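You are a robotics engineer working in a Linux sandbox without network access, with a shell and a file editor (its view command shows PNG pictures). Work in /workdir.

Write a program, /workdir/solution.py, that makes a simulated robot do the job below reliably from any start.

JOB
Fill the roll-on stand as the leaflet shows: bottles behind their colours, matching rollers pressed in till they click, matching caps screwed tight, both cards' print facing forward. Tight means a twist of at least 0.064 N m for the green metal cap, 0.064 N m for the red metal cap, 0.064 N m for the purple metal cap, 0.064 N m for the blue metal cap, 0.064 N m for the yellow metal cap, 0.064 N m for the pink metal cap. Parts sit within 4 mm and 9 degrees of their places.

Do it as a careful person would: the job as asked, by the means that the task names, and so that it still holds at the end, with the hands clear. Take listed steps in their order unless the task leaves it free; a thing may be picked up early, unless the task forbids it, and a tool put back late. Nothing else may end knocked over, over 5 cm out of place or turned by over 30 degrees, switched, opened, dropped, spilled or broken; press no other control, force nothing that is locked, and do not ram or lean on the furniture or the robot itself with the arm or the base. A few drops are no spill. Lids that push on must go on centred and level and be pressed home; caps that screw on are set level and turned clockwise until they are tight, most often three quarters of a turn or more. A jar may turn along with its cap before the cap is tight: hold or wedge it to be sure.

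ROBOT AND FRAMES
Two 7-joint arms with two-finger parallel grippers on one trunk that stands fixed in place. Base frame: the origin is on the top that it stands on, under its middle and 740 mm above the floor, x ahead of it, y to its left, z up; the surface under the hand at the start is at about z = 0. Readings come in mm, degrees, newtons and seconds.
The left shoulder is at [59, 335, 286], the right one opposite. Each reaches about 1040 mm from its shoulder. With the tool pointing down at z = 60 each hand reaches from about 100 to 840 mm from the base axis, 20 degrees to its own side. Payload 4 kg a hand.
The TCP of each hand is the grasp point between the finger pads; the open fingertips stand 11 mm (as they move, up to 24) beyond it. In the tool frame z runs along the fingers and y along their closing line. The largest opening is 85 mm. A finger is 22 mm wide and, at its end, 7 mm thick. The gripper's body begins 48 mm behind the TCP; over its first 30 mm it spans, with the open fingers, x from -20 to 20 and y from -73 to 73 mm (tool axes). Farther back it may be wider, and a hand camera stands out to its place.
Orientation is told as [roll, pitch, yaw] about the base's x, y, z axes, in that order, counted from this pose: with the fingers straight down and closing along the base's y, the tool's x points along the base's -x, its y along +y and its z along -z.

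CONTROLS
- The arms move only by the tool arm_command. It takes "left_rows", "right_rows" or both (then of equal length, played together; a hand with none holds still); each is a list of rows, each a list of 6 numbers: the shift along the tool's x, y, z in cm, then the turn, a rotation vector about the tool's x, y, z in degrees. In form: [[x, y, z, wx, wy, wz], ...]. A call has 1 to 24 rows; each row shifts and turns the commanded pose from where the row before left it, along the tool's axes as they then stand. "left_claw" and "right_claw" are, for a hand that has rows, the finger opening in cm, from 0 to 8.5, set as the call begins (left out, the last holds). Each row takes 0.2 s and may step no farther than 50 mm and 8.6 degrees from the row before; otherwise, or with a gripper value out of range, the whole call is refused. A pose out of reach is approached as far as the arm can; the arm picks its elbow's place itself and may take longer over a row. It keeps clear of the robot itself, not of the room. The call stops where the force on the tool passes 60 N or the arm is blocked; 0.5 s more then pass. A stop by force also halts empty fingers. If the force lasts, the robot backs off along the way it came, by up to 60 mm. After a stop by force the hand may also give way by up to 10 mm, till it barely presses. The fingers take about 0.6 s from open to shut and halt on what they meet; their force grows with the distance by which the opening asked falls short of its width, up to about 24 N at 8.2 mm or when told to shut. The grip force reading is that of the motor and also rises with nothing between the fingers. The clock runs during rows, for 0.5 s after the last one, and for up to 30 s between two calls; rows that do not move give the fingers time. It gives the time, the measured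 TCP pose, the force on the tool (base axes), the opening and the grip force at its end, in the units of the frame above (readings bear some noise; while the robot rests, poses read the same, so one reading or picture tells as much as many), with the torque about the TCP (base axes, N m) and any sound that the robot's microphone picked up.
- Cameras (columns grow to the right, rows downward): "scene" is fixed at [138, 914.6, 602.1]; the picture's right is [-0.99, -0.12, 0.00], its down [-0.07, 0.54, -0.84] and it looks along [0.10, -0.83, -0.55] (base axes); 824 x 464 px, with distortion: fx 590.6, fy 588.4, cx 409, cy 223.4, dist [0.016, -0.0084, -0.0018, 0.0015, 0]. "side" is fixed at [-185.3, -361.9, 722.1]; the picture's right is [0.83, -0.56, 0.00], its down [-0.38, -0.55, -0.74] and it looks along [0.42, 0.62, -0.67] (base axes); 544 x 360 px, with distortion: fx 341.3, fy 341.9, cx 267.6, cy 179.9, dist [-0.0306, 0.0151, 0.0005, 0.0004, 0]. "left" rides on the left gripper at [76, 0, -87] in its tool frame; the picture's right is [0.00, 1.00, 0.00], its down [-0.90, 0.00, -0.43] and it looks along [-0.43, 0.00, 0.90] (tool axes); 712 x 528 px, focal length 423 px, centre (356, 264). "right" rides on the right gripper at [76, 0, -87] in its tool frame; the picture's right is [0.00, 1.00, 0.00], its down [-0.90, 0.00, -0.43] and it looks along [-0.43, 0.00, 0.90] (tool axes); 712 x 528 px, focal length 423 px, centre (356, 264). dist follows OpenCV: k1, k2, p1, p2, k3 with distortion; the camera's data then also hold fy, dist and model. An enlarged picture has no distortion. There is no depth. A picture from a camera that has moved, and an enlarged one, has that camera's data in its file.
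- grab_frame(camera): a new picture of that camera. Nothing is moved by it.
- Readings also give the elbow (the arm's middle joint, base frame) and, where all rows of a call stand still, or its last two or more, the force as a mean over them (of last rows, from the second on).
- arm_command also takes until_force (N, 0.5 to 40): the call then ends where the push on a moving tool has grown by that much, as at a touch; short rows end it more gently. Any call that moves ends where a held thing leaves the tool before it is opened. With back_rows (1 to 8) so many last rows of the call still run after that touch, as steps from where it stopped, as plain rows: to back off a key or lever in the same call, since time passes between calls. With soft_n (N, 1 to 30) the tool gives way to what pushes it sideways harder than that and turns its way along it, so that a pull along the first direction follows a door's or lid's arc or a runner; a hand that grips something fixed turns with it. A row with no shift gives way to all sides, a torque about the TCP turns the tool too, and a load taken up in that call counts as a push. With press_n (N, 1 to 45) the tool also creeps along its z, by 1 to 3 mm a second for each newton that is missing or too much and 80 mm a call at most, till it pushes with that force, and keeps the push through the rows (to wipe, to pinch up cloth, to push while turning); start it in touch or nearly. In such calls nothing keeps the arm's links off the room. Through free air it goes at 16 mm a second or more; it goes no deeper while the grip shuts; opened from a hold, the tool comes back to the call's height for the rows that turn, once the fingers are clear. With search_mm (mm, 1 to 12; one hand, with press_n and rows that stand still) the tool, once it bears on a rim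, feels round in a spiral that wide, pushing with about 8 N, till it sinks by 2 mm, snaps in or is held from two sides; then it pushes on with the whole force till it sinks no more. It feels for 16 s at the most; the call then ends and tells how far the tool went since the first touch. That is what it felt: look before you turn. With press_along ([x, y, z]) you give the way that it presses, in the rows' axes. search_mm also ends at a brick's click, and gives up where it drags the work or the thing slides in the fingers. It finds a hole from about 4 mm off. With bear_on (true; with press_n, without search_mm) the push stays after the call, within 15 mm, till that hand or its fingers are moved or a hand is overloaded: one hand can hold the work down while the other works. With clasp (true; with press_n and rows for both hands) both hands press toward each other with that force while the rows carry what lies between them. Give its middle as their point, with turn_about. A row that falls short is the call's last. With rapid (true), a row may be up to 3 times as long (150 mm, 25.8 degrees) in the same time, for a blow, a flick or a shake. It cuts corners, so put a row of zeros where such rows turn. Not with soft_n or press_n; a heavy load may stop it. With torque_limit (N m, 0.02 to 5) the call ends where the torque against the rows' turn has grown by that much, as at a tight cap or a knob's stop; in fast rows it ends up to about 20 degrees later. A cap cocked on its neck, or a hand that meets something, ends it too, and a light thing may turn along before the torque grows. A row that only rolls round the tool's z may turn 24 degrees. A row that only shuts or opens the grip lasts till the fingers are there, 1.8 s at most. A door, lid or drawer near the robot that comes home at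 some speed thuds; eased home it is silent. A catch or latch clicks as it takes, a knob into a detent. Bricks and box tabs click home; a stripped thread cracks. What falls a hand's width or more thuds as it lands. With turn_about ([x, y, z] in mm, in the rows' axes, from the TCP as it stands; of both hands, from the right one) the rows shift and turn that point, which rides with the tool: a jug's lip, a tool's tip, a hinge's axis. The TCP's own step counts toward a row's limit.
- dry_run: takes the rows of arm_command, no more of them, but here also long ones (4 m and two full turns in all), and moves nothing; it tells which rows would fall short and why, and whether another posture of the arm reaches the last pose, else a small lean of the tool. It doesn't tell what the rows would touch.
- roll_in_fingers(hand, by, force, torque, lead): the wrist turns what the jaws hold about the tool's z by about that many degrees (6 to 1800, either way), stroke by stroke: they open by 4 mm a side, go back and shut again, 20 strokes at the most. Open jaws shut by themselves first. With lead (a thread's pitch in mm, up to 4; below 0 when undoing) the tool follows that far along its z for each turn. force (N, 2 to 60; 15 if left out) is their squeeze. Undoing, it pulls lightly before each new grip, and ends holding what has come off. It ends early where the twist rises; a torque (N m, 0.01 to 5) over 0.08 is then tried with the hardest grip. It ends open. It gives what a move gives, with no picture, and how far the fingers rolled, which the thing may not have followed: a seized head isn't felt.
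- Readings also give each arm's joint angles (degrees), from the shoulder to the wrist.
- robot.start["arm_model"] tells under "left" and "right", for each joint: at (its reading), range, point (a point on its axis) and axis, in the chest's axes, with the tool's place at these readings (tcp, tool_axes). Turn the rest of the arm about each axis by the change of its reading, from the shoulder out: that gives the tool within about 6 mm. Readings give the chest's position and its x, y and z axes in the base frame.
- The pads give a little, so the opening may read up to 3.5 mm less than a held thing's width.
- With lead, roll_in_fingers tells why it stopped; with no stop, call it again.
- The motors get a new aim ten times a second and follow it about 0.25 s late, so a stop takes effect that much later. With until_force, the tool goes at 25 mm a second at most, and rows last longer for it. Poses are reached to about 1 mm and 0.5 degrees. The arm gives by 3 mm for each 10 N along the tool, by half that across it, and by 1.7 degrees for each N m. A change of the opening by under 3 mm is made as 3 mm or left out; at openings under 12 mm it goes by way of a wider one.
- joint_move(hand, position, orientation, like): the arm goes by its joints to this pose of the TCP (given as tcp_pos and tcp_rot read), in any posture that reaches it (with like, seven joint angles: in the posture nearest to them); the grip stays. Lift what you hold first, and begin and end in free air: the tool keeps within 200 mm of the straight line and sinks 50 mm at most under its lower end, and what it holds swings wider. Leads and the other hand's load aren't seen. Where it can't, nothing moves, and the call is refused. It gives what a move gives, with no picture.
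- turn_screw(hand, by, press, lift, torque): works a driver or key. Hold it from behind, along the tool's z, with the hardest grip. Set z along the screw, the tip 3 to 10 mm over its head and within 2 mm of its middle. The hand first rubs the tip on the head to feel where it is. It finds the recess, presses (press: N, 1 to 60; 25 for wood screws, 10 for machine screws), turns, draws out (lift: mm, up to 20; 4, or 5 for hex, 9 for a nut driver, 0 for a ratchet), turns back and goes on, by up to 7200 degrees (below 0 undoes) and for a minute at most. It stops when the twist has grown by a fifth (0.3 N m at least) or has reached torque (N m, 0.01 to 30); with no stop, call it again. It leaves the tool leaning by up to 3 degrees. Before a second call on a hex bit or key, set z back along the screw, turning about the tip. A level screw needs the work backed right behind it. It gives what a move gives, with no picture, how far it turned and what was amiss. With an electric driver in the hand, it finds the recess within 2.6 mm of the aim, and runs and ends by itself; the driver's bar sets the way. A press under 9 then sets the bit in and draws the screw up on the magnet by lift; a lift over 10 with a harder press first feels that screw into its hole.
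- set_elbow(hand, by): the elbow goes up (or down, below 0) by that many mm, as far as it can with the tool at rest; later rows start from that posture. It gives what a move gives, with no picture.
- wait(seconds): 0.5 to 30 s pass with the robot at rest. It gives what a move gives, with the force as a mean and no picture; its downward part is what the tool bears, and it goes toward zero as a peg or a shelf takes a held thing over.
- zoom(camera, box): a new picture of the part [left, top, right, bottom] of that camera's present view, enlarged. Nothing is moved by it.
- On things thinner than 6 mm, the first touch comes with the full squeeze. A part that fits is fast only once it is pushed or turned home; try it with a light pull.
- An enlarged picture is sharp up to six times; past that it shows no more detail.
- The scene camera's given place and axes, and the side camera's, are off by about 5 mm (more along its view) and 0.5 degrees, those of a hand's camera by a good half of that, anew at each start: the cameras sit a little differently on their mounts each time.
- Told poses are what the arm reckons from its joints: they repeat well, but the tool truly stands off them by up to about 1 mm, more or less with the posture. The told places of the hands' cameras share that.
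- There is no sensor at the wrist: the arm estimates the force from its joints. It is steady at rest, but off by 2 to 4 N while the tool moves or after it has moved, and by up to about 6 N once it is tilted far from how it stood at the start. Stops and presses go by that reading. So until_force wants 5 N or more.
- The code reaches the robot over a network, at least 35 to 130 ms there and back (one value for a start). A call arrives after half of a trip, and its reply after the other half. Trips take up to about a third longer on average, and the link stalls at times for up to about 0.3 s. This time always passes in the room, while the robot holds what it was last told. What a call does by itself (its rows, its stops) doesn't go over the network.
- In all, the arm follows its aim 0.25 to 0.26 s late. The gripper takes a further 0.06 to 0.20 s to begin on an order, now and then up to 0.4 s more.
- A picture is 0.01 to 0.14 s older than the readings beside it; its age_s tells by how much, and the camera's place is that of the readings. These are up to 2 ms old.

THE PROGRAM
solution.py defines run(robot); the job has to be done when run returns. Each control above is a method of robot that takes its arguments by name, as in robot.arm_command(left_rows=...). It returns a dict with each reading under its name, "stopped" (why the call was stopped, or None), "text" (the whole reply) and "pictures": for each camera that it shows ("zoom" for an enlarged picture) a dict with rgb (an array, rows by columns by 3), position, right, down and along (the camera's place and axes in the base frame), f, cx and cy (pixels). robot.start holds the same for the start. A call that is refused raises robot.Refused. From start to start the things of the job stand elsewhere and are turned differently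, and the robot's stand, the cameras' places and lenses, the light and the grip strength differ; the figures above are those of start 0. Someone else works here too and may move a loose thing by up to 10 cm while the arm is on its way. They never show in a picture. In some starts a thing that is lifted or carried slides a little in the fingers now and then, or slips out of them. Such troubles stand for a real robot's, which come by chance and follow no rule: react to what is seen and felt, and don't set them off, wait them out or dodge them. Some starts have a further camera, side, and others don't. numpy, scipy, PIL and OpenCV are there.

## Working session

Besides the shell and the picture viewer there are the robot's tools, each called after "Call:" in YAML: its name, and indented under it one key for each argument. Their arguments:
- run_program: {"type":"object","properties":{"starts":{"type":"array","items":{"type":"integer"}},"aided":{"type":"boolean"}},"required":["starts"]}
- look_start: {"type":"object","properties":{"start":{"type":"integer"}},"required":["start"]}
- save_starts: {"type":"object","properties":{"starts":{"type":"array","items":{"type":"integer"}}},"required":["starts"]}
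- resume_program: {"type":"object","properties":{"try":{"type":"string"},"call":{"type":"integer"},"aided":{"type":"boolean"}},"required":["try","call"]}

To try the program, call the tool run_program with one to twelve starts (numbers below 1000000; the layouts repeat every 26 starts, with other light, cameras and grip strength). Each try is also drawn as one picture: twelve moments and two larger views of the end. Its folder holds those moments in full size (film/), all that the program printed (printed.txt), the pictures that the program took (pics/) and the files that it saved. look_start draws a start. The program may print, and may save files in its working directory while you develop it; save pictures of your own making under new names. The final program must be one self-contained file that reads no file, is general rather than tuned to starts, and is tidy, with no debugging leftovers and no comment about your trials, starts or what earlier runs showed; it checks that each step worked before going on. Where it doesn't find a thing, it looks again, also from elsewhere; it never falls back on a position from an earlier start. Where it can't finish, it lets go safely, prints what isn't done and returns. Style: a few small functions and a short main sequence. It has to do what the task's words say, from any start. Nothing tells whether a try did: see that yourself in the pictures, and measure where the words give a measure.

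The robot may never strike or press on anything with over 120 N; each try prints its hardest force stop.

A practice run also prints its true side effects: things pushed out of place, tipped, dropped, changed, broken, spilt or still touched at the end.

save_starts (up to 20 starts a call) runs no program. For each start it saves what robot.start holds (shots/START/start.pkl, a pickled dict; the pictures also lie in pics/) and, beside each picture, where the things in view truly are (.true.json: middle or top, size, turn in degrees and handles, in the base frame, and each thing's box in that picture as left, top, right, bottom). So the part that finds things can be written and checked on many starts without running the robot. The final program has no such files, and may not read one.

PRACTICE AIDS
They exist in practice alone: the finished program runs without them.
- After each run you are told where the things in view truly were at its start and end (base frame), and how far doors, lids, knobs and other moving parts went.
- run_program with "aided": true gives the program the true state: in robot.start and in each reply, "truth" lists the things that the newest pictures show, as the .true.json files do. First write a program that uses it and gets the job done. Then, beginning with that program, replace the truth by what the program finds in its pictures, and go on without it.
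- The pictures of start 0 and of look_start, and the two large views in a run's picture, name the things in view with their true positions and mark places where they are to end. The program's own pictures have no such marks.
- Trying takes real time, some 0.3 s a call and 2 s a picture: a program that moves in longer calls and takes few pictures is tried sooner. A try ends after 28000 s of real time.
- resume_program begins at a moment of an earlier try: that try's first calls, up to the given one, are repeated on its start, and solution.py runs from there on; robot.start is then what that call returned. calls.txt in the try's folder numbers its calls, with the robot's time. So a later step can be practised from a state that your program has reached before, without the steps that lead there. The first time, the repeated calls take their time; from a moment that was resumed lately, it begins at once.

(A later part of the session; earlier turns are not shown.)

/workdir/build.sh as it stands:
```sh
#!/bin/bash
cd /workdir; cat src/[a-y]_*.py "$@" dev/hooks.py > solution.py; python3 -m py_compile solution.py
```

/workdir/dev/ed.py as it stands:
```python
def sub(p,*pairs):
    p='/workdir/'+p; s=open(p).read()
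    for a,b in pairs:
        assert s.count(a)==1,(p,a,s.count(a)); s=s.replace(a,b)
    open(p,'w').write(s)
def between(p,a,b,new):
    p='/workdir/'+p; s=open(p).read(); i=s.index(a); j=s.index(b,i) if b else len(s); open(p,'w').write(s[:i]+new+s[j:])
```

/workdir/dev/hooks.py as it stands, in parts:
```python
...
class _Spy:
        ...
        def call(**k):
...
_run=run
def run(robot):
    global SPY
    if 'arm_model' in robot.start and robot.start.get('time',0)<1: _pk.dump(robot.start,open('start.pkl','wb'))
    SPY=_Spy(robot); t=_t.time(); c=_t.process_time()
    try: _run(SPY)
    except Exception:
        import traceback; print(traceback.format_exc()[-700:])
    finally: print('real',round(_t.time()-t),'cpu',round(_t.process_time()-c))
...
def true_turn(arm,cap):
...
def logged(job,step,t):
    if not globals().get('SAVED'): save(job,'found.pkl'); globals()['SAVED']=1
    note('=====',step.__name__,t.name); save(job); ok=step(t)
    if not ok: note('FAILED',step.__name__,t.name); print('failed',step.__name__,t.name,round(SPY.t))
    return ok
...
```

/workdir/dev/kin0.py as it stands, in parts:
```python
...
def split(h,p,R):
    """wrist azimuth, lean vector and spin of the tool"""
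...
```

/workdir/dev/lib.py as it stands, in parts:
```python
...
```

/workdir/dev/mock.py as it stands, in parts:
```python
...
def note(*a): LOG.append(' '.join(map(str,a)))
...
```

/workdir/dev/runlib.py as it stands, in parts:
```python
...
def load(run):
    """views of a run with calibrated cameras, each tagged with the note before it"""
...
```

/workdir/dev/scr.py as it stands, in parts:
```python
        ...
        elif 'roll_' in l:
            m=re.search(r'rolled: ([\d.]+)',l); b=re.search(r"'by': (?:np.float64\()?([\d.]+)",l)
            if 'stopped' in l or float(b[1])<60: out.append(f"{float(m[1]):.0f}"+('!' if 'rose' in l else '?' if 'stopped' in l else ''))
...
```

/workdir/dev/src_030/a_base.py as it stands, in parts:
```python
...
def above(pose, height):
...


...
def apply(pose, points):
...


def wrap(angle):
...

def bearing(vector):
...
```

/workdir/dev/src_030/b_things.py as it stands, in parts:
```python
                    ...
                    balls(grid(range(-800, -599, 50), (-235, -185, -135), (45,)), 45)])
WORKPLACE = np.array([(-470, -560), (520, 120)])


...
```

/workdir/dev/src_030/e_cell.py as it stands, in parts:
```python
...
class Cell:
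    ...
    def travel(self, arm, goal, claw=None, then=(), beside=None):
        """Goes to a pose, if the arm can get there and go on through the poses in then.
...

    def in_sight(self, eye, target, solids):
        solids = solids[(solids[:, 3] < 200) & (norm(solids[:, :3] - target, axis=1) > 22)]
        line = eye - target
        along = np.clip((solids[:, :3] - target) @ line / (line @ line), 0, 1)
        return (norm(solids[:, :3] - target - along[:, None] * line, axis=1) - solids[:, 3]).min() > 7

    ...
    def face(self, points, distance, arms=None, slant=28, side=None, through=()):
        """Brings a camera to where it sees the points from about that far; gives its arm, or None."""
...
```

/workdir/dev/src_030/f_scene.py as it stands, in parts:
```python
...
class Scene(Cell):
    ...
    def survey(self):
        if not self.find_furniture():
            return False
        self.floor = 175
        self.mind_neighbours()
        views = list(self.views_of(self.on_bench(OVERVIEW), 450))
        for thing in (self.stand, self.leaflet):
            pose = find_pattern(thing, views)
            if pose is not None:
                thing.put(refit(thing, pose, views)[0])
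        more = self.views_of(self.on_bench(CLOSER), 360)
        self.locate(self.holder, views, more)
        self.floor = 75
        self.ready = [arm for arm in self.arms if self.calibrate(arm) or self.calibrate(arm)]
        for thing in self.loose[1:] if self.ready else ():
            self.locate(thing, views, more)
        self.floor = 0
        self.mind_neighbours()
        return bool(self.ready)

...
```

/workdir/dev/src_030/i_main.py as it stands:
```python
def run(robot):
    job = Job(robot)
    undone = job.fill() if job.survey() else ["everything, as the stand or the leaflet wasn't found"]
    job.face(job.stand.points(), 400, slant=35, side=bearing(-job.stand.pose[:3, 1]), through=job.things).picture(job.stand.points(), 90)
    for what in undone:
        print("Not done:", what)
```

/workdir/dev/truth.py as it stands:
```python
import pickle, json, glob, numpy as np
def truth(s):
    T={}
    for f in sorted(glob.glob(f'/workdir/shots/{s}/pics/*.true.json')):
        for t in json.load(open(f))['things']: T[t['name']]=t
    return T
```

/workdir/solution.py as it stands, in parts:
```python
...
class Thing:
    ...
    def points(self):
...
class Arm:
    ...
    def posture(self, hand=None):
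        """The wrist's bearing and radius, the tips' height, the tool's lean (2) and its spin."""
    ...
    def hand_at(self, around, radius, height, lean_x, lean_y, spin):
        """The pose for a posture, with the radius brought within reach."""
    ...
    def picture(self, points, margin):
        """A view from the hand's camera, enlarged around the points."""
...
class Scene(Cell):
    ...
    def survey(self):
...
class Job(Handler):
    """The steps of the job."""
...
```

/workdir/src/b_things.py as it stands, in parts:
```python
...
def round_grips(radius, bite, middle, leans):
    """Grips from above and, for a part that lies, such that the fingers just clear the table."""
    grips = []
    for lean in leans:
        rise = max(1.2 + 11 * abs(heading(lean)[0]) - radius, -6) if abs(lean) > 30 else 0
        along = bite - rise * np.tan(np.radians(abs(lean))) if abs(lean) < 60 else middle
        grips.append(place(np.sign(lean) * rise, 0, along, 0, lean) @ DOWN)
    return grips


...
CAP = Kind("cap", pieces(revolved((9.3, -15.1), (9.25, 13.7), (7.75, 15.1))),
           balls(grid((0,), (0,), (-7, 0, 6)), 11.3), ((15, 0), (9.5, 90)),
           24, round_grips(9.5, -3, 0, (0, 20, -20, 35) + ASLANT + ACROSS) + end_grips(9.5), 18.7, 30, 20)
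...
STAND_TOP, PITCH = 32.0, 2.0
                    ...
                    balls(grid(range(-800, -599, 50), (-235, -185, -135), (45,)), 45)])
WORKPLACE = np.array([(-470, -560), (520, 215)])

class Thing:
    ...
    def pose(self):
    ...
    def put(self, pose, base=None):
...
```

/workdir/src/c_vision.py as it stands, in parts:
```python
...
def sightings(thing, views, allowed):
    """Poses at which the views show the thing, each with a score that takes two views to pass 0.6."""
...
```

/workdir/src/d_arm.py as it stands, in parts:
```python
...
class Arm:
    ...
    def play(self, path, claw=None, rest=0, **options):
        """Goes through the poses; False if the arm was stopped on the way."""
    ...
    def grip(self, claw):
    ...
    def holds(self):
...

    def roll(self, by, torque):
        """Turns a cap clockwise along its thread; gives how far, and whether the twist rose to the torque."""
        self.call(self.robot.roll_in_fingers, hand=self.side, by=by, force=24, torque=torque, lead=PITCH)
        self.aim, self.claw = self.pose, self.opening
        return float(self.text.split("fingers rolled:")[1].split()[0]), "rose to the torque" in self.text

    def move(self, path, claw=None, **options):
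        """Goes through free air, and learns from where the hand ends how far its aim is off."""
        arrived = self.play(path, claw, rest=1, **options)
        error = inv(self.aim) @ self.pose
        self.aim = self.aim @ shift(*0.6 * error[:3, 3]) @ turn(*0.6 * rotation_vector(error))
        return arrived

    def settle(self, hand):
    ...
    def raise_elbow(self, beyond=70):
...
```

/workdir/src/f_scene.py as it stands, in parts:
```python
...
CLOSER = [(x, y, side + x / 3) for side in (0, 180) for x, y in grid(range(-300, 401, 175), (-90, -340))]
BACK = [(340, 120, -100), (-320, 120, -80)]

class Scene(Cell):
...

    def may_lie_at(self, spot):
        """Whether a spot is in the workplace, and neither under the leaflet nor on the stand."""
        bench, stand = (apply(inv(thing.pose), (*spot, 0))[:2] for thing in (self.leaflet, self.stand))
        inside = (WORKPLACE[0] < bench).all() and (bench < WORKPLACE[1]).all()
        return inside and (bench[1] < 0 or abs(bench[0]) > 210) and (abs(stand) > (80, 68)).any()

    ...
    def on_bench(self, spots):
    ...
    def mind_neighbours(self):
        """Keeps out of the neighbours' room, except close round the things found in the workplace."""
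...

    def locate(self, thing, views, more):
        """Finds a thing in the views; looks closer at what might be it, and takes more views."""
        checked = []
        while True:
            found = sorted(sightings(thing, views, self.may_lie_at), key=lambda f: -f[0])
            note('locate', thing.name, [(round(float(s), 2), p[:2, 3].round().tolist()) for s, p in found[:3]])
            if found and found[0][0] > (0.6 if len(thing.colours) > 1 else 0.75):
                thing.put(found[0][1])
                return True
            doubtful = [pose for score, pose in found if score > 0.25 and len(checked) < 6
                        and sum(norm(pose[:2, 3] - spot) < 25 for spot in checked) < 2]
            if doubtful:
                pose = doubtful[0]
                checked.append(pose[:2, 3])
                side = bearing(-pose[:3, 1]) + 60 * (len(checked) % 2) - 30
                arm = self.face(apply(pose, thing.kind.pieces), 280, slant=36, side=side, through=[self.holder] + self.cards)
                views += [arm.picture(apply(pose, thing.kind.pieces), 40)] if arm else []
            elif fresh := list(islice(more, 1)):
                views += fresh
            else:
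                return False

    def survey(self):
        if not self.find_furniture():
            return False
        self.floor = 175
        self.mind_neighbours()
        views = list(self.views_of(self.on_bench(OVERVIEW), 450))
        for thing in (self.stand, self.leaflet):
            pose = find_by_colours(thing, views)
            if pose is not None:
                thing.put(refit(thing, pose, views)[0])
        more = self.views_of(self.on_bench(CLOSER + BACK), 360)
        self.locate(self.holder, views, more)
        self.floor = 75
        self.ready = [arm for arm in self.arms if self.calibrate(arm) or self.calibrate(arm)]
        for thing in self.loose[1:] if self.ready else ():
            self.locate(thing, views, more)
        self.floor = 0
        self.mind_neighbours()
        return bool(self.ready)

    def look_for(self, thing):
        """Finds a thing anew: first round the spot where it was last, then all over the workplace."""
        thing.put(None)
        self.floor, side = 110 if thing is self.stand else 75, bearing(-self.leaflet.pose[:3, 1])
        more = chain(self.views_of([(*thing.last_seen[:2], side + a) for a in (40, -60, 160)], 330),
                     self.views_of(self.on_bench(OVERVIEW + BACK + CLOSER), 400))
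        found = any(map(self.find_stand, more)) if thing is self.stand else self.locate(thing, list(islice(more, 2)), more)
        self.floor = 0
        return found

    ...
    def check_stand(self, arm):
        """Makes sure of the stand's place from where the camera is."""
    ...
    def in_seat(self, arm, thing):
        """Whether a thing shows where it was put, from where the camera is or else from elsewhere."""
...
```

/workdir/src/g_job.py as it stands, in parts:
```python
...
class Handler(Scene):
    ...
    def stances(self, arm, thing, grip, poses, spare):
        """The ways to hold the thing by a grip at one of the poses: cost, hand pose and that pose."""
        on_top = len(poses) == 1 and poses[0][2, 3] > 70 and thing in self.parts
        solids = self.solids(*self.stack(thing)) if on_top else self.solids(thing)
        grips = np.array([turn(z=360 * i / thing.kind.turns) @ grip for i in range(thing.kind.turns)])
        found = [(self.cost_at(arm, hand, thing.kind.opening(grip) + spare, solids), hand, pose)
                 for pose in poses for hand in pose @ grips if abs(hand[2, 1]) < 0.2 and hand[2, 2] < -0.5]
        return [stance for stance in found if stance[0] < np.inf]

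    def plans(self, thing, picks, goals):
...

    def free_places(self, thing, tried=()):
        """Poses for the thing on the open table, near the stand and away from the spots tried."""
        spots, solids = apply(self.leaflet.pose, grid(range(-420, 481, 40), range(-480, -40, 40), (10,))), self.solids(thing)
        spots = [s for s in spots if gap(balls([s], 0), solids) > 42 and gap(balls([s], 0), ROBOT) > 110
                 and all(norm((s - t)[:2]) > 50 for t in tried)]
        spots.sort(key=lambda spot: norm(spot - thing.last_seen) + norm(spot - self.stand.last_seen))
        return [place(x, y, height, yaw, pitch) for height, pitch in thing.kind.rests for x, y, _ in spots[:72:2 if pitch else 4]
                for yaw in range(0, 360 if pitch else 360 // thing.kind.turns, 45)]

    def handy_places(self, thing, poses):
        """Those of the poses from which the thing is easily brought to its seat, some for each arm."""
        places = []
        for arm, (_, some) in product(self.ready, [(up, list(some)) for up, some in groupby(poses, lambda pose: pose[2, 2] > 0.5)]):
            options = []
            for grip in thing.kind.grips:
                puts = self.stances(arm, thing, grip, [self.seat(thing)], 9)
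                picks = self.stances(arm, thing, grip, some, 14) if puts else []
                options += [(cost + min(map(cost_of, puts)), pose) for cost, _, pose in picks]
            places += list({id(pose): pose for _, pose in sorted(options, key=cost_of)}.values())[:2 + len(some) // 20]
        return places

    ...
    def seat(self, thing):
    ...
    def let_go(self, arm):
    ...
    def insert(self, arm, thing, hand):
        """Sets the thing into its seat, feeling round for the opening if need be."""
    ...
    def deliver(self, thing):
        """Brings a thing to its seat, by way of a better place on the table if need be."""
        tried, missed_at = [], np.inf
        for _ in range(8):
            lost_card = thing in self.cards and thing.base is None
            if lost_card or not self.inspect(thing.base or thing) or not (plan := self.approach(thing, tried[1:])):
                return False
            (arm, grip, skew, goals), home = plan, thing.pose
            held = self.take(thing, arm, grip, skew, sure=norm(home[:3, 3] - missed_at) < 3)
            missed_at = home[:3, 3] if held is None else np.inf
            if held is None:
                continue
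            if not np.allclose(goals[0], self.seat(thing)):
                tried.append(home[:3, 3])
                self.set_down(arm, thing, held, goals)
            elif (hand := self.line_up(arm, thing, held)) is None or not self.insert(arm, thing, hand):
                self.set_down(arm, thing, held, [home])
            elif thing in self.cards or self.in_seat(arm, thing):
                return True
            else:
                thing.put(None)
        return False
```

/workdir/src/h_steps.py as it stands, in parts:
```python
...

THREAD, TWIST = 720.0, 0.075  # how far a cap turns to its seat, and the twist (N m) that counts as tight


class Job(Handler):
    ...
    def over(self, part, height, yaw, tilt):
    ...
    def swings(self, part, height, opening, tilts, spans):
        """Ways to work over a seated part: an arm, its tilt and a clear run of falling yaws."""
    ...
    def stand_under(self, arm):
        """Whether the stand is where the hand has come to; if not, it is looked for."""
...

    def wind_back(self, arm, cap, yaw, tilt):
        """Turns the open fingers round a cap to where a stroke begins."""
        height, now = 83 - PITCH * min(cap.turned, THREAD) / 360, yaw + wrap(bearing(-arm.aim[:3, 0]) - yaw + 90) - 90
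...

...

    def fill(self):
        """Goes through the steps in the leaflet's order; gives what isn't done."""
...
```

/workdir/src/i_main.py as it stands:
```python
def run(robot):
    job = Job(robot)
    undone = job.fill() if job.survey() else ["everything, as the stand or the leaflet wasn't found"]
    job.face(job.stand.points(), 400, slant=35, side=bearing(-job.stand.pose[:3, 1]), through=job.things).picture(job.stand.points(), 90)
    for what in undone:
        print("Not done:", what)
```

```bash
cd /workdir; for s in 17 21 23 24; do echo "== $s"; grep -E "# (variant|screw|before|after|rolled|end)" runs/031_start$s/log.txt | sed 's/   # //; s/np.float64//g' | awk '/^before/{b=$0;next} /^after/{a=$0;next} /^rolled/{n++; if($2>690 || n%6==2) print b,"|",a,"|",$0; next} {print}' | sed "s/[()',]//g; s/before//; s/after//" | cut -c1-230; done
```

```text
== 17
variant 5 0.1
screw green cap left 10 0
 M [0.18 0.1 -0.11] F [0.0 -0.9 0.7] |  M [0.05 0.06 -0.15] F [-1.3 -0.7 1.1] 135 False [ 0.2 -0.5  0.5] | rolled 270 False 
 M [0.13 -0.02 -0.22] F [-0.8 0.0 0.3] |  M [0.12 0.01 -0.15] F [0.0 -0.6 1.1] 20 False [0.1 0.  0.3] | rolled 695 False 80.0 -146.0 -92.0 -87.0
 M [0.23 -0.22 -0.25] F [-2.1 1.6 7.7] |  M [0.2 -0.11 -0.22] F [-0.8 -0.3 0.8] 1 True [ 0.1 -0.   5.6] | rolled 696 True 80.0 -150.0 -90.0 -87.0
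 M [0.29 -0.18 -0.23] F [-1.4 1.1 7.1] |  M [0.31 -0.06 -0.22] F [-0.6 -1.0 0.4] 5 True [-0.2 -0.1  4.9] | rolled 701 True 80.0 -156.0 -88.0 -87.0
 M [0.49 0.23 -0.18] F [-0.9 0.6 6.8] |  M [0.2 0.08 -0.28] F [-0.7 0.1 1.4] 12 True [ 0.4 -0.6  5.2] | rolled 713 True 80.0 -167.0 -89.0 -87.0
end 80.0 -167.0 -89.0 -87.0
variant 7 0.1
screw red cap right 5 -18
 M [-0.36 -0.19 0.1] F [-1.0 1.2 0.4] |  M [-0.07 -0.42 -0.07] F [-3.8 0.6 -2.8] 60 False [ 0.1 -0.  -0.6] | rolled 302 False 
 M [-0.28 -0.35 0.14] F [-0.8 0.1 1.0] |  M [-0.14 -0.36 0.02] F [-2.4 2.4 -1.9] 60 False [-0.1 -0.7 -0.3] | rolled 661 False None
 M [-0.3 -0.47 0.13] F [-2.2 1.3 0.7] |  M [-0.16 -0.03 0.19] F [-0.6 -0.5 -0.4] 34 False [-0.3  0.2 -0.3] | rolled 695 False None
 M [-0.32 -0.37 0.04] F [-3.6 1.2 15.2] |  M [-0.15 -0.34 0.1] F [-1.7 0.8 1.0] 8 True [ 0.4 -0.7  6.2] | rolled 704 True None
 M [-0.15 -0.19 0.12] F [-2.6 0.0 16.1] |  M [-0.2 -0.21 0.08] F [-1.6 1.0 -0.4] 42 True [-0.1 -0.9  4.6] | rolled 745 True None
end None
== 21
variant 7 0.1
screw green cap right 10 -18
 M [0.16 -0.17 -0.19] F [-1.0 -2.1 0.1] |  M [0.46 0.05 -0.06] F [2.4 -0.8 0.3] 135 False [ 0.  -1.1 -0.5] | rolled 270 False 
 M [0.0 0.26 -0.12] F [0.1 -0.4 -1.5] |  M [0.21 0.2 -0.16] F [1.1 -2.2 -1.4] 19 False [-0.  -0.3 -0.2] | rolled 695 False 80.0 109.0 -102.0 -98.0
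 M [-0.02 0.05 -0.17] F [-2.2 1.2 16.6] |  M [-0.14 -0.07 -0.13] F [0.0 0.2 1.2] 1 True [0.9 0.  6.8] | rolled 696 True 80.0 107.0 -100.0 -98.0
 M [0.19 0.0 0.02] F [-0.5 0.2 18.1] |  M [0.16 0.28 0.08] F [0.9 0.9 10.9] 50 False [ 0.  -0.   3.9] | rolled 745 False 80.0 75.0 -102.0 -98.0
end 80.0 75.0 -102.0 -98.0
variant 3 0.1
screw red cap right 10 -18
 M [0.21 0.06 -0.06] F [0.1 -0.6 0.3] |  M [0.14 0.31 -0.05] F [1.1 -1.8 -0.2] 20 False [-0.3  0.4  0.1] | rolled 695 False None
 M [0.15 0.23 -0.15] F [0.1 -1.5 8.5] |  M [0.15 -0.01 -0.08] F [-1.0 -0.8 0.6] 4 True [-0.1  0.6  3.2] | rolled 699 True None
 M [0.08 0.37 -0.22] F [0.4 -0.3 8.1] |  M [0.14 0.07 -0.03] F [-1.0 -0.4 0.6] 3 True [-0.1  0.5  2.7] | rolled 701 True None
 M [0.17 0.1 -0.11] F [-0.8 -0.6 8.6] |  M [0.3 0.26 -0.1] F [1.1 -2.4 1.5] 1 True [0.1 0.1 2.9] | rolled 703 True None
 M [0.33 0.15 -0.02] F [0.2 -2.2 6.4] |  M [0.05 0.14 -0.11] F [0.0 -1.1 1.4] 16 True [0.1 0.7 2.7] | rolled 719 True None
end None
== 23
variant 5 0.1
screw green cap left 10 0
 M [-0.25 0.18 0.02] F [1.0 -0.2 1.1] |  M [0.21 -0.01 -0.02] F [-0.8 -1.4 0.5] 135 False [ 0.2 -0.1 -0.2] | rolled 270 False 
 M [0.13 0.02 0.03] F [-0.1 -1.8 0.5] |  M [-0.45 -0.33 -0.01] F [-1.9 1.9 0.8] 20 False [-0.2 -0.1  0.1] | rolled 695 False 80.0 133.0 -97.0 -92.0
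 M [0.0 0.24 0.06] F [-0.7 0.9 15.5] |  M [-0.04 -0.06 0.04] F [-0.4 -0.4 1.2] 27 True [ 0.5 -0.8  5. ] | rolled 722 True 80.0 107.0 -96.0 -92.0
end 80.0 107.0 -96.0 -92.0
variant 7 0.1
screw red cap left 10 -18
 M [-0.17 0.06 0.01] F [1.1 0.1 0.8] |  M [-0.14 0.03 0.07] F [0.5 1.4 5.8] 135 False [-0.5 -0.3 -0.6] | rolled 135 False 
 M [-0.04 0.07 0.04] F [0.8 -0.6 -0.2] |  M [-0.05 0.07 0.01] F [-0.2 0.2 1.0] 20 False [-0.  -0.  -0.2] | rolled 695 False None
 M [-0.01 0.14 -0.04] F [-1.5 1.0 18.0] |  M [0.19 -0.09 0.03] F [0.3 -2.0 2.0] 6 True [-0.3 -0.2  6.9] | rolled 701 True None
 M [0.05 0.13 -0.01] F [-0.3 0.4 16.3] |  M [-0.45 0.16 0.11] F [0.5 2.8 -0.6] 2 True [ 0.2 -0.5  6.7] | rolled 703 True None
 M [-0.2 0.19 0.05] F [-0.5 1.8 15.7] |  M [-0.21 0.23 0.16] F [2.3 0.2 1.0] 8 True [ 0.7 -0.4  6.6] | rolled 711 True None
end None
== 24
variant 5 0.1
screw green cap left 10 0
 M [-0.13 -0.04 -0.06] F [-0.1 0.4 -0.1] |  M [-0.06 0.07 -0.04] F [-0.2 0.5 -1.4] 135 False [-0.   0.3 -0.2] | rolled 270 False 
 M [0.06 0.29 -0.04] F [0.7 -0.1 -2.0] |  M [-0.1 -0.03 -0.02] F [-0.7 -0.4 -1.1] 20 False [-0.   0.   0.1] | rolled 695 False 80.0 5.0 -97.0 -92.0
 M [0.0 0.01 -0.03] F [-3.3 -0.9 12.0] |  M [0.16 0.15 0.04] F [0.1 -0.3 -1.2] 20 True [ 0.2 -0.9  4.5] | rolled 715 True 80.0 -12.0 -97.0 -92.0
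end 80.0 -12.0 -97.0 -92.0
variant 7 0.1
screw red cap left 10 -18
 M [0.26 -0.05 -0.1] F [0.5 -1.6 0.6] |  M [0.07 -0.26 -0.14] F [0.2 -0.1 -0.7] 135 False [-1.  -1.1 -0.5] | rolled 135 False 
 M [0.28 -0.27 -0.1] F [-1.4 -2.2 -0.2] |  M [0.38 0.22 -0.13] F [1.1 -0.7 -0.5] 77 False [-0.6 -0.7 -0.4] | rolled 695 False None
 M [-0.09 -0.05 0.0] F [-2.0 1.2 16.9] |  M [0.0 -0.06 -0.01] F [-1.0 0.5 -1.6] 34 True [ 0.6 -0.4  6.1] | rolled 729 True None
end None
```

```bash
cd /workdir; awk '/===== deliver green roller/{f=1} f' runs/031_start10/log.txt | head -60 | cut -c1-210 | grep -v "zoom\|dry_r"
```

```text
   # ===== deliver green roller
   # call 148
[154.6] arm_c r n12 p[ 392.5 -606.8  154.6] r[-0.  0. 90.] F0.2 w28.8 J[-34.  26.   8. 103.  -5.  51. -45.]  
   # check green roller [ 393.  -630.2    6.2] [0.6 0.7 0.1] [-0.   0.   1.1] 1.0
[158.6] arm_c r n4 p[ 392.2 -627.8   70.3] r[ 0.  0. 96.] F0.4 w26.0 J[-38.  36.   6. 105.  -6.  39. -37.] {'right_claw': 2.6399999999999997} 
   # plan green roller right 5 12.4 14 0 23 [-41.9 446.9   1.3  -0.   -0.  -42.3] [-52.8 581.7   1.2  -0.   -0.  -82.2]
   # check green roller [ 393.3 -630.3    6.3] [ 0.3 -0.1  0.1] [ 0.  -0.   0.6] 1.0
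[161.0] arm_c r n3 p[ 393.1 -628.6   37.3] r[ 0.  0. 96.] F1.0 w26.0 J[-38.  40.   6. 106.  -6.  34. -36.] {'until_force': 10} 
[162.3] arm_c r n2 p[ 393.1 -628.6   25.4] r[ 0.  0. 96.] F0.8 w26.0 J[-38.  42.   5. 106.  -6.  33. -36.] {'until_force': 10} 
[163.6] arm_c r n2 p[ 393.1 -628.6   25.5] r[ 0.  0. 96.] F1.0 w12.4 J[-38.  42.   5. 106.  -6.  33. -36.] {'right_claw': 0.0} 
   # took green roller [-0.3 -0.   0.1] [ 0.1 -0.   0.1] 12.4
[164.6] arm_c r n2 p[ 393.2 -627.4   70.5] r[ 0. -0. 96.] F0.0 w12.4 J[-39.  36.   4. 105.  -4.  39. -38.]  
[167.3] arm_c r n13 p[ 411.6 -793.   135.5] r[-0. -0. 45.] F-0.1 w0.0 J[-43.  46.  20.  71. -16.  65. -71.]  ['heard: thud', 'stopped in row 10 (right hand): the held thing left the tool; the commanded pose is 
   # set down green roller LOST 0.0 [ 411.7 -793.   111.5]
[169.6] arm_c r n3 p[ 411.6 -792.9  135.5] r[-0. -0. 45.] F0.3 w22.0 J[-43.  46.  20.  72. -16.  65. -71.] {'right_claw': 2.1399999999999997} 
[170.6] arm_c r n2 p[ 412.1 -793.   180.6] r[-0. -0. 45.] F0.3 w22.0 J[-43.  43.  20.  68. -15.  71. -72.]  
[172.5] arm_c r n6 p[ 316.1 -671.6  198.8] r[ 0. -0. 30.] F-0.8 w22.0 J[-34.  24.  27. 100. -12.  60. -85.]  
[175.2] arm_c r n7 p[ 280.7 -495.4  166.4] r[-0.  0. 20.] F0.9 w22.0 J[ -13.    8.   27.  129.   -5.   44. -117.]  
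   # locate green roller [(0.25, [185.0, -495.0])]
[179.3] arm_c r n13 p[ 564.8 -658.1  165.7] r[  0.  -0. 100.] F1.4 w22.0 J[-30.  46.   7.  62.  -5.  72. -44.]  
   # locate green roller [(0.25, [185.0, -495.0])]
[183.5] arm_c r n14 p[ 190.5 -586.4  218.9] r[ 0. -0. 50.] F-1.0 w22.0 J[-42.   4.  23. 121.  -2.  56. -64.]  
   # locate green roller [(0.25, [186.0, -495.0]), (0.17, [184.0, -500.0])]
[188.8] arm_c r n19 p[-346.9 -566.3  363.7] r[  0.   0. -37.] F0.1 w22.0 J[-117.   28.   59.   70.  -24.   94.  -46.]  
[190.4] set_e r n0 p[-346.6 -566.5  364.2] r[  0.   0. -37.] F-1.2 w22.0 J[-128.   24.   37.   70.  -14.   91.  -55.] {'hand': 'right', 'by': 300} 
[195.0] arm_c l n18 p[ 187.5 -336.3  219.3] r[ 0.  0. 50.] F-0.4 w85.2 J[78. 61. -6. 23.  5. 97. 50.]  
   # locate green roller [(0.25, [186.0, -495.0]), (0.17, [184.0, -500.0])]
[200.1] arm_c l n18 p[ 194.6 -144.4  183.3] r[  0. -22.  -0.] F-0.2 w85.2 J[83. 31. -6. 93. 30. 59. 75.]  
```

```bash
cd /workdir; grep -h -E "# (forced|rolled)" runs/030_start{8,12,13,18,22}/log.txt | sed 's/np.float64//g; s/[(),]//g' | awk '/rolled/{p=$0} /forced/{ if (NF>5) print p, " => ", $0}' | sed 's/   # //g' | cut -c1-140; cd dev; python3 - <<'E'
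from lib import *
import pickle
F=pickle.load(open('/workdir/runs/031_start10/found.pkl','rb'))['poses']
print(apply(inv(F['leaflet']),[(330,-926,0),(411,-793,0),(393,-630,0),(60,-330,0),(60,330,0)]))
E
```

```text
rolled 790.0 2 80.0 17.0 -140.0 -48.0  =>  forced True 3.3600950403435945 79.0 17.0 -143.0 -48.0
rolled 790.0 2 80.0 49.0 -90.0 -89.0  =>  forced True 2.7004532678218283 79.0 49.0 -95.0 -89.0
rolled 790.0 2 80.0 -105.0 -120.0 -118.0  =>  forced True 3.0400146216324373 79.0 -106.0 -125.0 -119.0
rolled 790.0 2 80.0 -157.0 80.0 -96.0  =>  forced True 2.739963446286339 79.0 -161.0 78.0 -97.0
rolled 790.0 2 80.0 -28.0 -87.0 6.0  =>  forced True 3.180102351349106 79.0 -28.0 -91.0 5.0
[[ 550.8 -201.7   -0.5]
 [ 418.5 -119.6   -0.5]
 [ 255.3 -136.2   -0.5]
 [ -47.5 -466.6   -0.5]
 [-707.5 -460.9   -0.5]]
```

View /workdir/runs/031_start10/film.png

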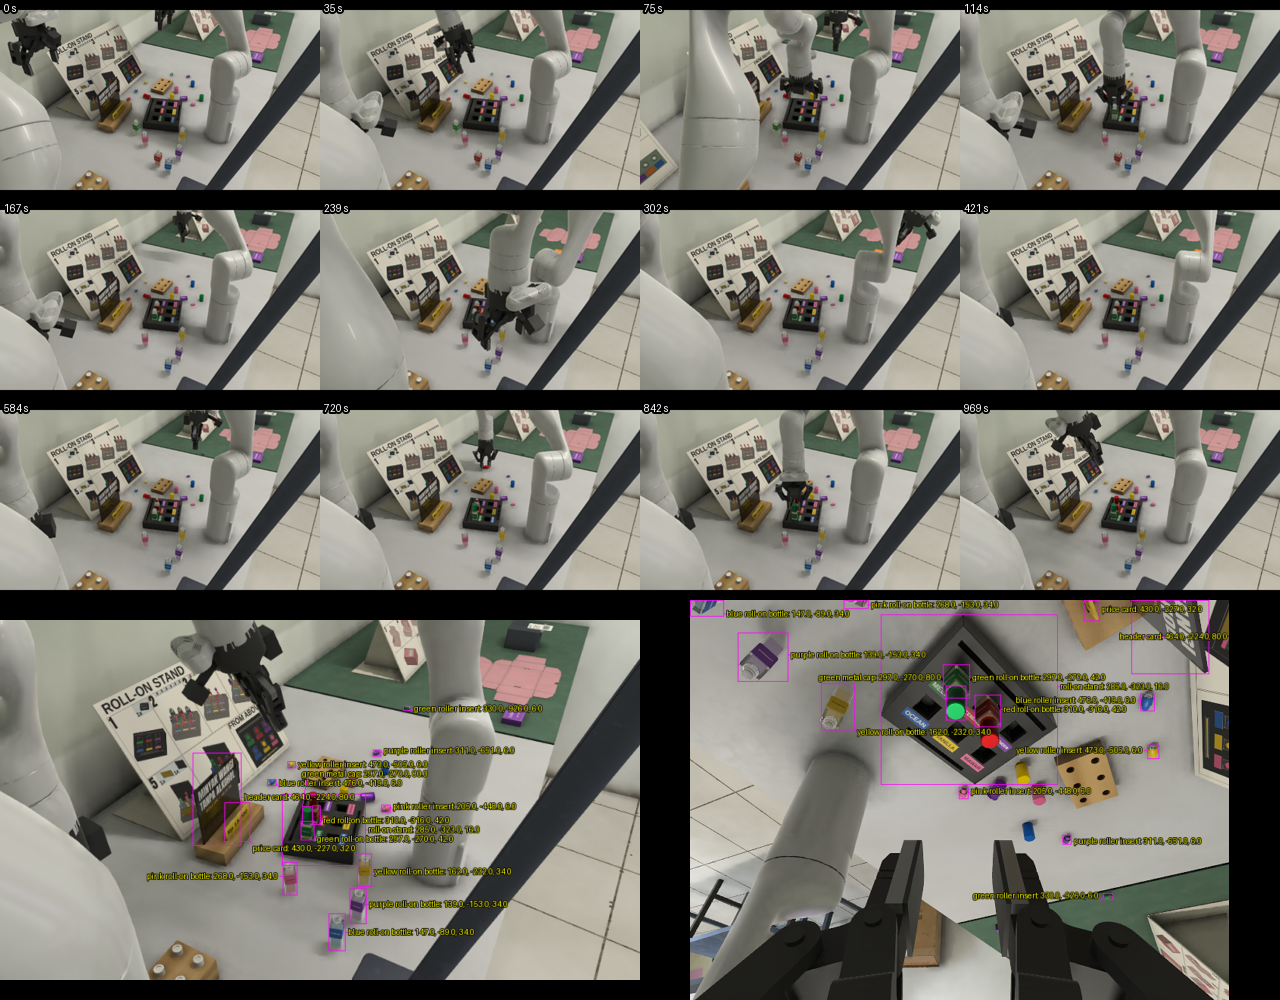

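```bash
cd /workdir; for f in runs/03[01]_start*/log.txt; do if grep -q "left the tool\|thud" $f; then echo "== $f"; grep -B7 "left the tool\|thud" $f | grep "arm_c\|took\|plan" | cut -c1-215 | sed 's/J\[[^]]*\]//' | tail -12; fi; done | head -70
```

```text
== runs/030_start13/log.txt
[660.2] arm_c r n3 p[294.   91.9  39.3] r[ -0.  35. 137.] F-0.9 w26.0  {'until_force': 10} 
[661.5] arm_c r n2 p[294.3  92.2  27.6] r[  0.  35. 138.] F-2.2 w26.0  {'until_force': 10} 
[663.0] arm_c r n2 p[294.3  92.2  27.6] r[  0.  35. 138.] F-2.2 w14.0  {'right_claw': 0.0} 
   # took yellow roller [-0.2  0.1 -0.1] [0.1 0.3 0.1] 14.0
[664.0] arm_c r n2 p[293.9  92.8  73.2] r[ -0.  35. 137.] F-1.0 w14.0   
[669.7] arm_c r n24 p[245.9 194.4 137.7] r[ 39. -13. -55.] F-2.2 w14.0   
[671.0] arm_c r n13 p[239.8 208.5 136.8] r[ 38. -24. -37.] F-1.4 w0.0   ['heard: thud', 'stopped in row 3 (right hand): the held thing left the tool; the commanded pose is now th
== runs/030_start17/log.txt
[424.2] arm_c r n2 p[ 331.9 -749.4   26.9] r[ -0.  35. 179.] F-0.6 w26.1  {'until_force': 10} 
[425.2] arm_c r n2 p[ 332.1 -750.8   26.8] r[  0.  35. 179.] F-1.8 w26.1   
[426.3] arm_c r n2 p[ 331.8 -750.    27.4] r[  0.  35. 180.] F-2.6 w26.1   
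[427.5] arm_c r n2 p[ 331.9 -750.    27.4] r[  0.  35. 180.] F-2.5 w12.5  {'right_claw': 0.0} 
   # took green roller [-0.1 -0.1  0.3] [ 0.2 -0.3  0.1] 12.5
[428.5] arm_c r n2 p[ 332.3 -749.4   72.8] r[ -0.  35. 179.] F-0.8 w12.5   
[430.4] arm_c r n24 p[ 331.2 -698.7  140.8] r[-11.  30. 168.] F-1.6 w0.0   ['heard: thud', 'stopped in row 5 (right hand): the held thing left the tool; the commanded pose is now
== runs/030_start19/log.txt
[695.0] arm_c l n3 p[348.9  12.6  39.3] r[ 0. 35. 45.] F0.4 w26.8  {'until_force': 10} 
[696.3] arm_c l n2 p[348.5  11.6  27.4] r[ 0. 35. 45.] F-0.2 w26.8  {'until_force': 10} 
[697.4] arm_c l n2 p[348.9  12.4  27.5] r[ 0. 35. 45.] F-0.9 w26.8   
[698.9] arm_c l n2 p[348.9  12.4  27.4] r[ 0. 35. 45.] F-0.9 w12.3  {'left_claw': 0.0} 
   # took pink roller [0.2 0.2 0.5] [-0.   0.1  0.1] 12.3
[700.0] arm_c l n2 p[348.3  12.7  72.4] r[-0. 35. 45.] F0.0 w12.3   
[703.8] arm_c l n24 p[291.6  89.5 136.4] r[ 45.   0. 134.] F0.5 w0.0   ['heard: thud', 'stopped in row 14 (left hand): the held thing left the tool; the commanded pose is now the
== runs/031_start10/log.txt
[161.0] arm_c r n3 p[ 393.1 -628.6   37.3] r[ 0.  0. 96.] F1.0 w26.0  {'until_force': 10} 
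[162.3] arm_c r n2 p[ 393.1 -628.6   25.4] r[ 0.  0. 96.] F0.8 w26.0  {'until_force': 10} 
[163.6] arm_c r n2 p[ 393.1 -628.6   25.5] r[ 0.  0. 96.] F1.0 w12.4  {'right_claw': 0.0} 
   # took green roller [-0.3 -0.   0.1] [ 0.1 -0.   0.1] 12.4
[164.6] arm_c r n2 p[ 393.2 -627.4   70.5] r[ 0. -0. 96.] F0.0 w12.4   
[167.3] arm_c r n13 p[ 411.6 -793.   135.5] r[-0. -0. 45.] F-0.1 w0.0   ['heard: thud', 'stopped in row 10 (right hand): the held thing left the tool; the commanded pose is now t
```

```bash
cd /workdir; cat > /tmp/e4.py <<'E'
import sys; sys.path.insert(0,'dev')
from ed import *
between('src/h_steps.py','    def wind_back(','    def fill(self):','''    def arc(self, cap, first, last, tilt, step, push=0.0):
        """The hand's poses round a cap from one yaw to another, at the height to which the cap has come."""
        height = 83 - PITCH * min(cap.turned, THREAD) / 360 - push
        return [self.over(cap, height, yaw, tilt) for yaw in np.linspace(first, last, 2 + int(abs(last - first) / step))]

    def wind_back(self, arm, cap, yaw, tilt):
        """Turns the open fingers round a cap to where a stroke begins."""
        now = yaw + wrap(bearing(-arm.aim[:3, 0]) - yaw + 90) - 90
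        if not arm.move(self.arc(cap, now, yaw, tilt, 20)):
            return False
        arm.raise_elbow(60)
        self.check_stand(arm)
        arm.settle(self.arc(cap, yaw, yaw, tilt, 20)[0])
        return True

    def strokes(self, arm, cap, yaws, tilt, angle, push):
        """Turns a cap clockwise by an angle, stroke by stroke, pushing it down by so many mm."""
        count = int(np.ceil(angle / (yaws[0] - yaws[-1])))
        for _ in range(count):
            if not self.wind_back(arm, cap, yaws[0], tilt):
                return False
            arm.grip(0)
            last = yaws[0] - angle / count
            if not arm.holds() or not arm.play(self.arc(cap, yaws[0], last, tilt, 20 if push < 2 else 5, push)):
                return False
            cap.turned += angle / count
            note('stroke', round(cap.turned), push, (arm.pose - arm.aim)[:3, 3], true_turn(arm, cap) if cap.turned > 650 else '')
            arm.play(self.arc(cap, last, last, tilt, 20)[:1], ROUND_CAP, rest=1)
        return True

    def tighten(self, arm, cap, yaws, tilt):
        """Runs a cap down its thread, feels the twist rise at its seat, and turns on till the fingers slip.

        For that last turn a push holds the stand still. A tilted wrist can't feel the twist, and turns on farther instead.
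        """
        arm.width = CAP.width
        return (self.strokes(arm, cap, yaws, tilt, THREAD - 30 - cap.turned, 0.7)
                and (tilt or any(self.wind_back(arm, cap, yaws[0], 0) and arm.roll(55, TWIST) for _ in range(8)))
                and self.strokes(arm, cap, yaws, tilt, 100 if tilt else 16, 7))

    def screw(self, cap):
        """Screws a cap tight."""
        for arm, tilt, yaws in self.swings(cap, 80, ROUND_CAP + 2, (0, -18, -27), (10, 7, 5))[:8]:
            stroke = [self.over(cap, 80, yaw, tilt) for yaw in yaws]
            if self.travel(arm, above(stroke[0], 35), ROUND_CAP, stroke):
                note('screw', cap.name, arm.side, len(yaws), tilt)
                if not self.stand_under(arm):
                    return False
                arm.move([self.over(cap, 115, yaws[0], tilt)])
                tight = self.tighten(arm, cap, yaws, tilt)
                self.let_go(arm)
                cap.put(above(self.seat(cap), -PITCH * min(cap.turned, THREAD) / 360), self.stand)
                return tight and self.in_seat(arm, cap)
            note('no swing', arm.side, yaws[0])
        return False

''')
sub('src/h_steps.py',('''counts as tight
''','''counts as tight
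ROUND_CAP = 28.0  # the opening at which the fingers pass round a cap
'''))
between('src/d_arm.py','    def roll(self, by, torque):','    def move(self','''    def roll(self, by, torque):
        """Turns a cap clockwise along its thread; gives whether the twist rose to the torque."""
        self.call(self.robot.roll_in_fingers, hand=self.side, by=by, force=24, torque=torque, lead=PITCH)
        self.aim, self.claw = self.pose, self.opening
        note('rolled', self.text.split("fingers rolled:")[-1].split()[0], "rose to the torque" in self.text)
        return "rose to the torque" in self.text

''')
sub('src/b_things.py',('max(1.2 + 11 *','max(0.6 + 11 *'),
('WORKPLACE = np.array([(-470, -560), (520, 215)])','''WORKPLACE = np.array([(-470, -560), (520, 120)])
TABLE = np.array([(-800, -640), (800, 225)])'''))
sub('src/g_job.py',('options += [(cost + min(map(cost_of, puts)), pose) for cost, _, pose in picks]',
'options += [(cost + min(map(cost_of, puts)) + self.remoteness(thing, pose[:3, 3]) / 25, pose) for cost, _, pose in picks]'),
('spots.sort(key=lambda spot: norm(spot - thing.last_seen) + norm(spot - self.stand.last_seen))','spots.sort(key=lambda spot: self.remoteness(thing, spot))'),
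('''    def free_places(self''','''    def remoteness(self, thing, spot):
        return norm(spot - thing.last_seen) + norm(spot - self.stand.last_seen)

    def free_places(self'''))
sub('src/f_scene.py',
('BACK = [(340, 120, -100), (-320, 120, -80)]','FARTHER = [(340, 120, -100), (-320, 120, -80), (580, -120, -160), (580, -380, 170), (-540, -120, -20), (-540, -380, 10),\n           (250, -540, 90), (-200, -540, 90), (600, 120, -130), (-600, 120, -50)]'),
('self.on_bench(CLOSER + BACK)','self.on_bench(CLOSER)'),
('OVERVIEW + BACK + CLOSER','OVERVIEW + FARTHER + CLOSER'),
('''    def may_lie_at(self, spot):
        """Whether a spot is in the workplace, and''','''    def may_lie_at(self, spot, area):
        """Whether a spot is in an area of the table, and'''),
('inside = (WORKPLACE[0] < bench).all() and (bench < WORKPLACE[1]).all()','inside = (area[0] < bench).all() and (bench < area[1]).all()'),
('def locate(self, thing, views, more):','def locate(self, thing, views, more, area=WORKPLACE):'),
('sightings(thing, views, self.may_lie_at)','sightings(thing, views, lambda spot: self.may_lie_at(spot, area))'),
('''self.locate(thing, list(islice(more, 2)), more)
        self.floor = 0
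''','''self.locate(thing, list(islice(more, 2)), more, TABLE)
        self.floor = 0
        self.mind_neighbours()
'''),
('then all over the workplace','then all over the table'))
E
python3 /tmp/e4.py; sed -i "s/^TILTS=.*//" dev/hooks.py; ./build.sh; grep -n "def round_grips" -A10 src/b_things.py | head -3; cd dev; export OMP_NUM_THREADS=1; (timeout 500 python3 mock.py 10 > /tmp/m1.txt 2>&1 & timeout 500 python3 mock.py 23 > /tmp/m2.txt 2>&1; wait); cat /tmp/m1.txt /tmp/m2.txt | cut -c1-300; grep "^plan\|set down" /tmp/mock10.log | cut -c1-130 | grep -v " 0 1 \["; grep -c . /tmp/mock10.log; grep "locate green roller" ../runs/031_start10/log.txt | sort | uniq -c | sort -rn | head -4
```

```text
35:def round_grips(radius, bite, middle, leans):
36-    """Grips from above and, for a part that lies, such that the fingers just clear the table."""
37-    grips = []
10 bad [] t 890 worst 37 plans 25 noway 0 dry 0 limit 0 raises 17 cpu 74
23 bad [] t 912 worst 33 plans 24 noway 0 dry 0 limit 0 raises 19 cpu 61
plan green roller right 5 20 14 0 32 [-42.8 443.4   2.8   0.   -0.   47.6] [-50.5 602.    2.7   0.   -0.   50.5]
set down green roller True 20 [ 443.2 -794.2    2.7]
plan blue roller right 8 20 14 0 32 [-12.1 417.5   2.5   0.   -0.   -7.1] [-41.4 512.5   2.7  -0.   -0.   -3.6]
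set down blue roller True 20 [ 444.  -629.     2.7]
plan pink roller right 14 20 14 0 32 [-38.5 265.3   4.9   9.1  11.9   1.1] [-48.7 399.7   2.7  -0.    0.    3.7]
set down pink roller True 20 [ 324.  -630.     2.7]
plan red cap right 7 30 14 0 36 [-12.7 355.    4.1  -0.   -0.  -77.1] [-41.1 468.6   4.3  -0.   -0.   -3.9]
set down red cap True 30 [ 413.  -638.3    4.3]
plan purple cap right 18 30 14 0 36 [-38.9 313.9   5.8  11.9   9.1 -13.6] [-56.  410.5   4.3  -0.   -0.  -34. ]
set down purple cap True 30 [ 289.6 -670.3    4.3]
147
     18    # locate green roller [(0.38, [185.0, -499.0]), (0.25, [188.0, -493.0]), (0.21, [184.0, -496.0])]
     15    # locate green roller [(0.48, [182.0, -491.0]), (0.25, [183.0, -498.0])]
      9    # locate green roller [(0.25, [186.0, -495.0]), (0.17, [184.0, -500.0])]
      4    # locate green roller [(0.42, [189.0, -491.0]), (0.38, [185.0, -499.0]), (0.21, [184.0, -496.0])]
```

```bash
cd /workdir; cat > /tmp/e5.py <<'E'
import sys; sys.path.insert(0,'dev')
from ed import *
sub('src/g_job.py',(' + self.remoteness(thing, pose[:3, 3]) / 25, pose)',', pose)'),
('''        return [stance for stance in found if stance[0] < np.inf]
''','''        return [(cost + self.remoteness(thing, pose[:3, 3]) / 25, hand, pose) for cost, hand, pose in found if cost < np.inf]
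'''))
E
python3 /tmp/e5.py;  ./build.sh; cd dev; export OMP_NUM_THREADS=1; (timeout 500 python3 mock.py 10 > /tmp/m1.txt 2>&1 & timeout 500 python3 mock.py 25 > /tmp/m2.txt 2>&1; wait); cat /tmp/m1.txt /tmp/m2.txt | cut -c1-300; grep "set down" /tmp/mock10.log /tmp/mock25.log | cut -c1-130 | grep -v " 0 1 \["
```

```text
10 bad [] t 925 worst 43 plans 25 noway 0 dry 0 limit 0 raises 19 cpu 76
25 bad [] t 937 worst 66 plans 25 noway 0 dry 0 limit 0 raises 23 cpu 96
/tmp/mock10.log:set down green roller True 20 [ 414.4 -639.7    2.7]
/tmp/mock10.log:set down blue roller True 20 [ 319.9 -150.1    2.7]
/tmp/mock10.log:set down pink roller True 20 [ 204.  -631.1    2.7]
/tmp/mock10.log:set down red cap True 18.7 [ 447.1 -394.2    3.5]
/tmp/mock10.log:set down purple cap True 30 [ 122.7 -471.9    7.6]
/tmp/mock25.log:set down green roller True 12.4 [380.9 194.2   0.6]
/tmp/mock25.log:set down blue roller True 20 [384.7 190.4   2.7]
/tmp/mock25.log:set down pink roller True 20 [ 97.1 134.3   2.7]
/tmp/mock25.log:set down green cap True 30 [312.1 -92.3   4.3]
/tmp/mock25.log:set down purple cap True 18.7 [269.   28.9   3.5]
```

```bash
cd /workdir; cat > /tmp/e6.py <<'E'
import sys; sys.path.insert(0,'dev')
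from ed import *
sub('src/g_job.py',('''            lost_card = thing in self.cards and thing.base is None
            if lost_card or not''','''            hopeless = self.stand.pose is None or (thing in self.cards and thing.base is None)
            if hopeless or not'''))
sub('src/e_cell.py',('''    def in_sight(self''','''    def withdraw(self):
        """Takes both hands up and away from the work."""
        for arm in self.arms:
            around, radius, height, _, _, spin = arm.posture()
            self.travel(arm, arm.hand_at(around, min(radius, 380), max(height, 300), 0, 0, np.clip(spin, -120, 120)))

    def in_sight(self'''))
open('src/i_main.py','w').write('''def run(robot):
    job = Job(robot)
    undone = job.fill() if job.survey() else ["the whole job, as the stand or the leaflet wasn't found"]
    job.withdraw()
    for what in undone:
        print("Not done:", what)
''')
sub('dev/hooks.py',('''    try: _run(SPY)
''','''    try:
        _run(SPY); job=globals().get('JOB')
        if job and job.stand.pose is not None: job.face(job.stand.points(), 400, slant=35, side=bearing(-job.stand.pose[:3, 1]), through=job.things).picture(job.stand.points(), 90)
'''),("    if not globals().get('SAVED')","    globals()['JOB']=job\n    if not globals().get('SAVED')"))
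E
python3 /tmp/e6.py; ./build.sh; python3 -m pyflakes solution.py 2>/dev/null | head
```

```text
(no output)
```

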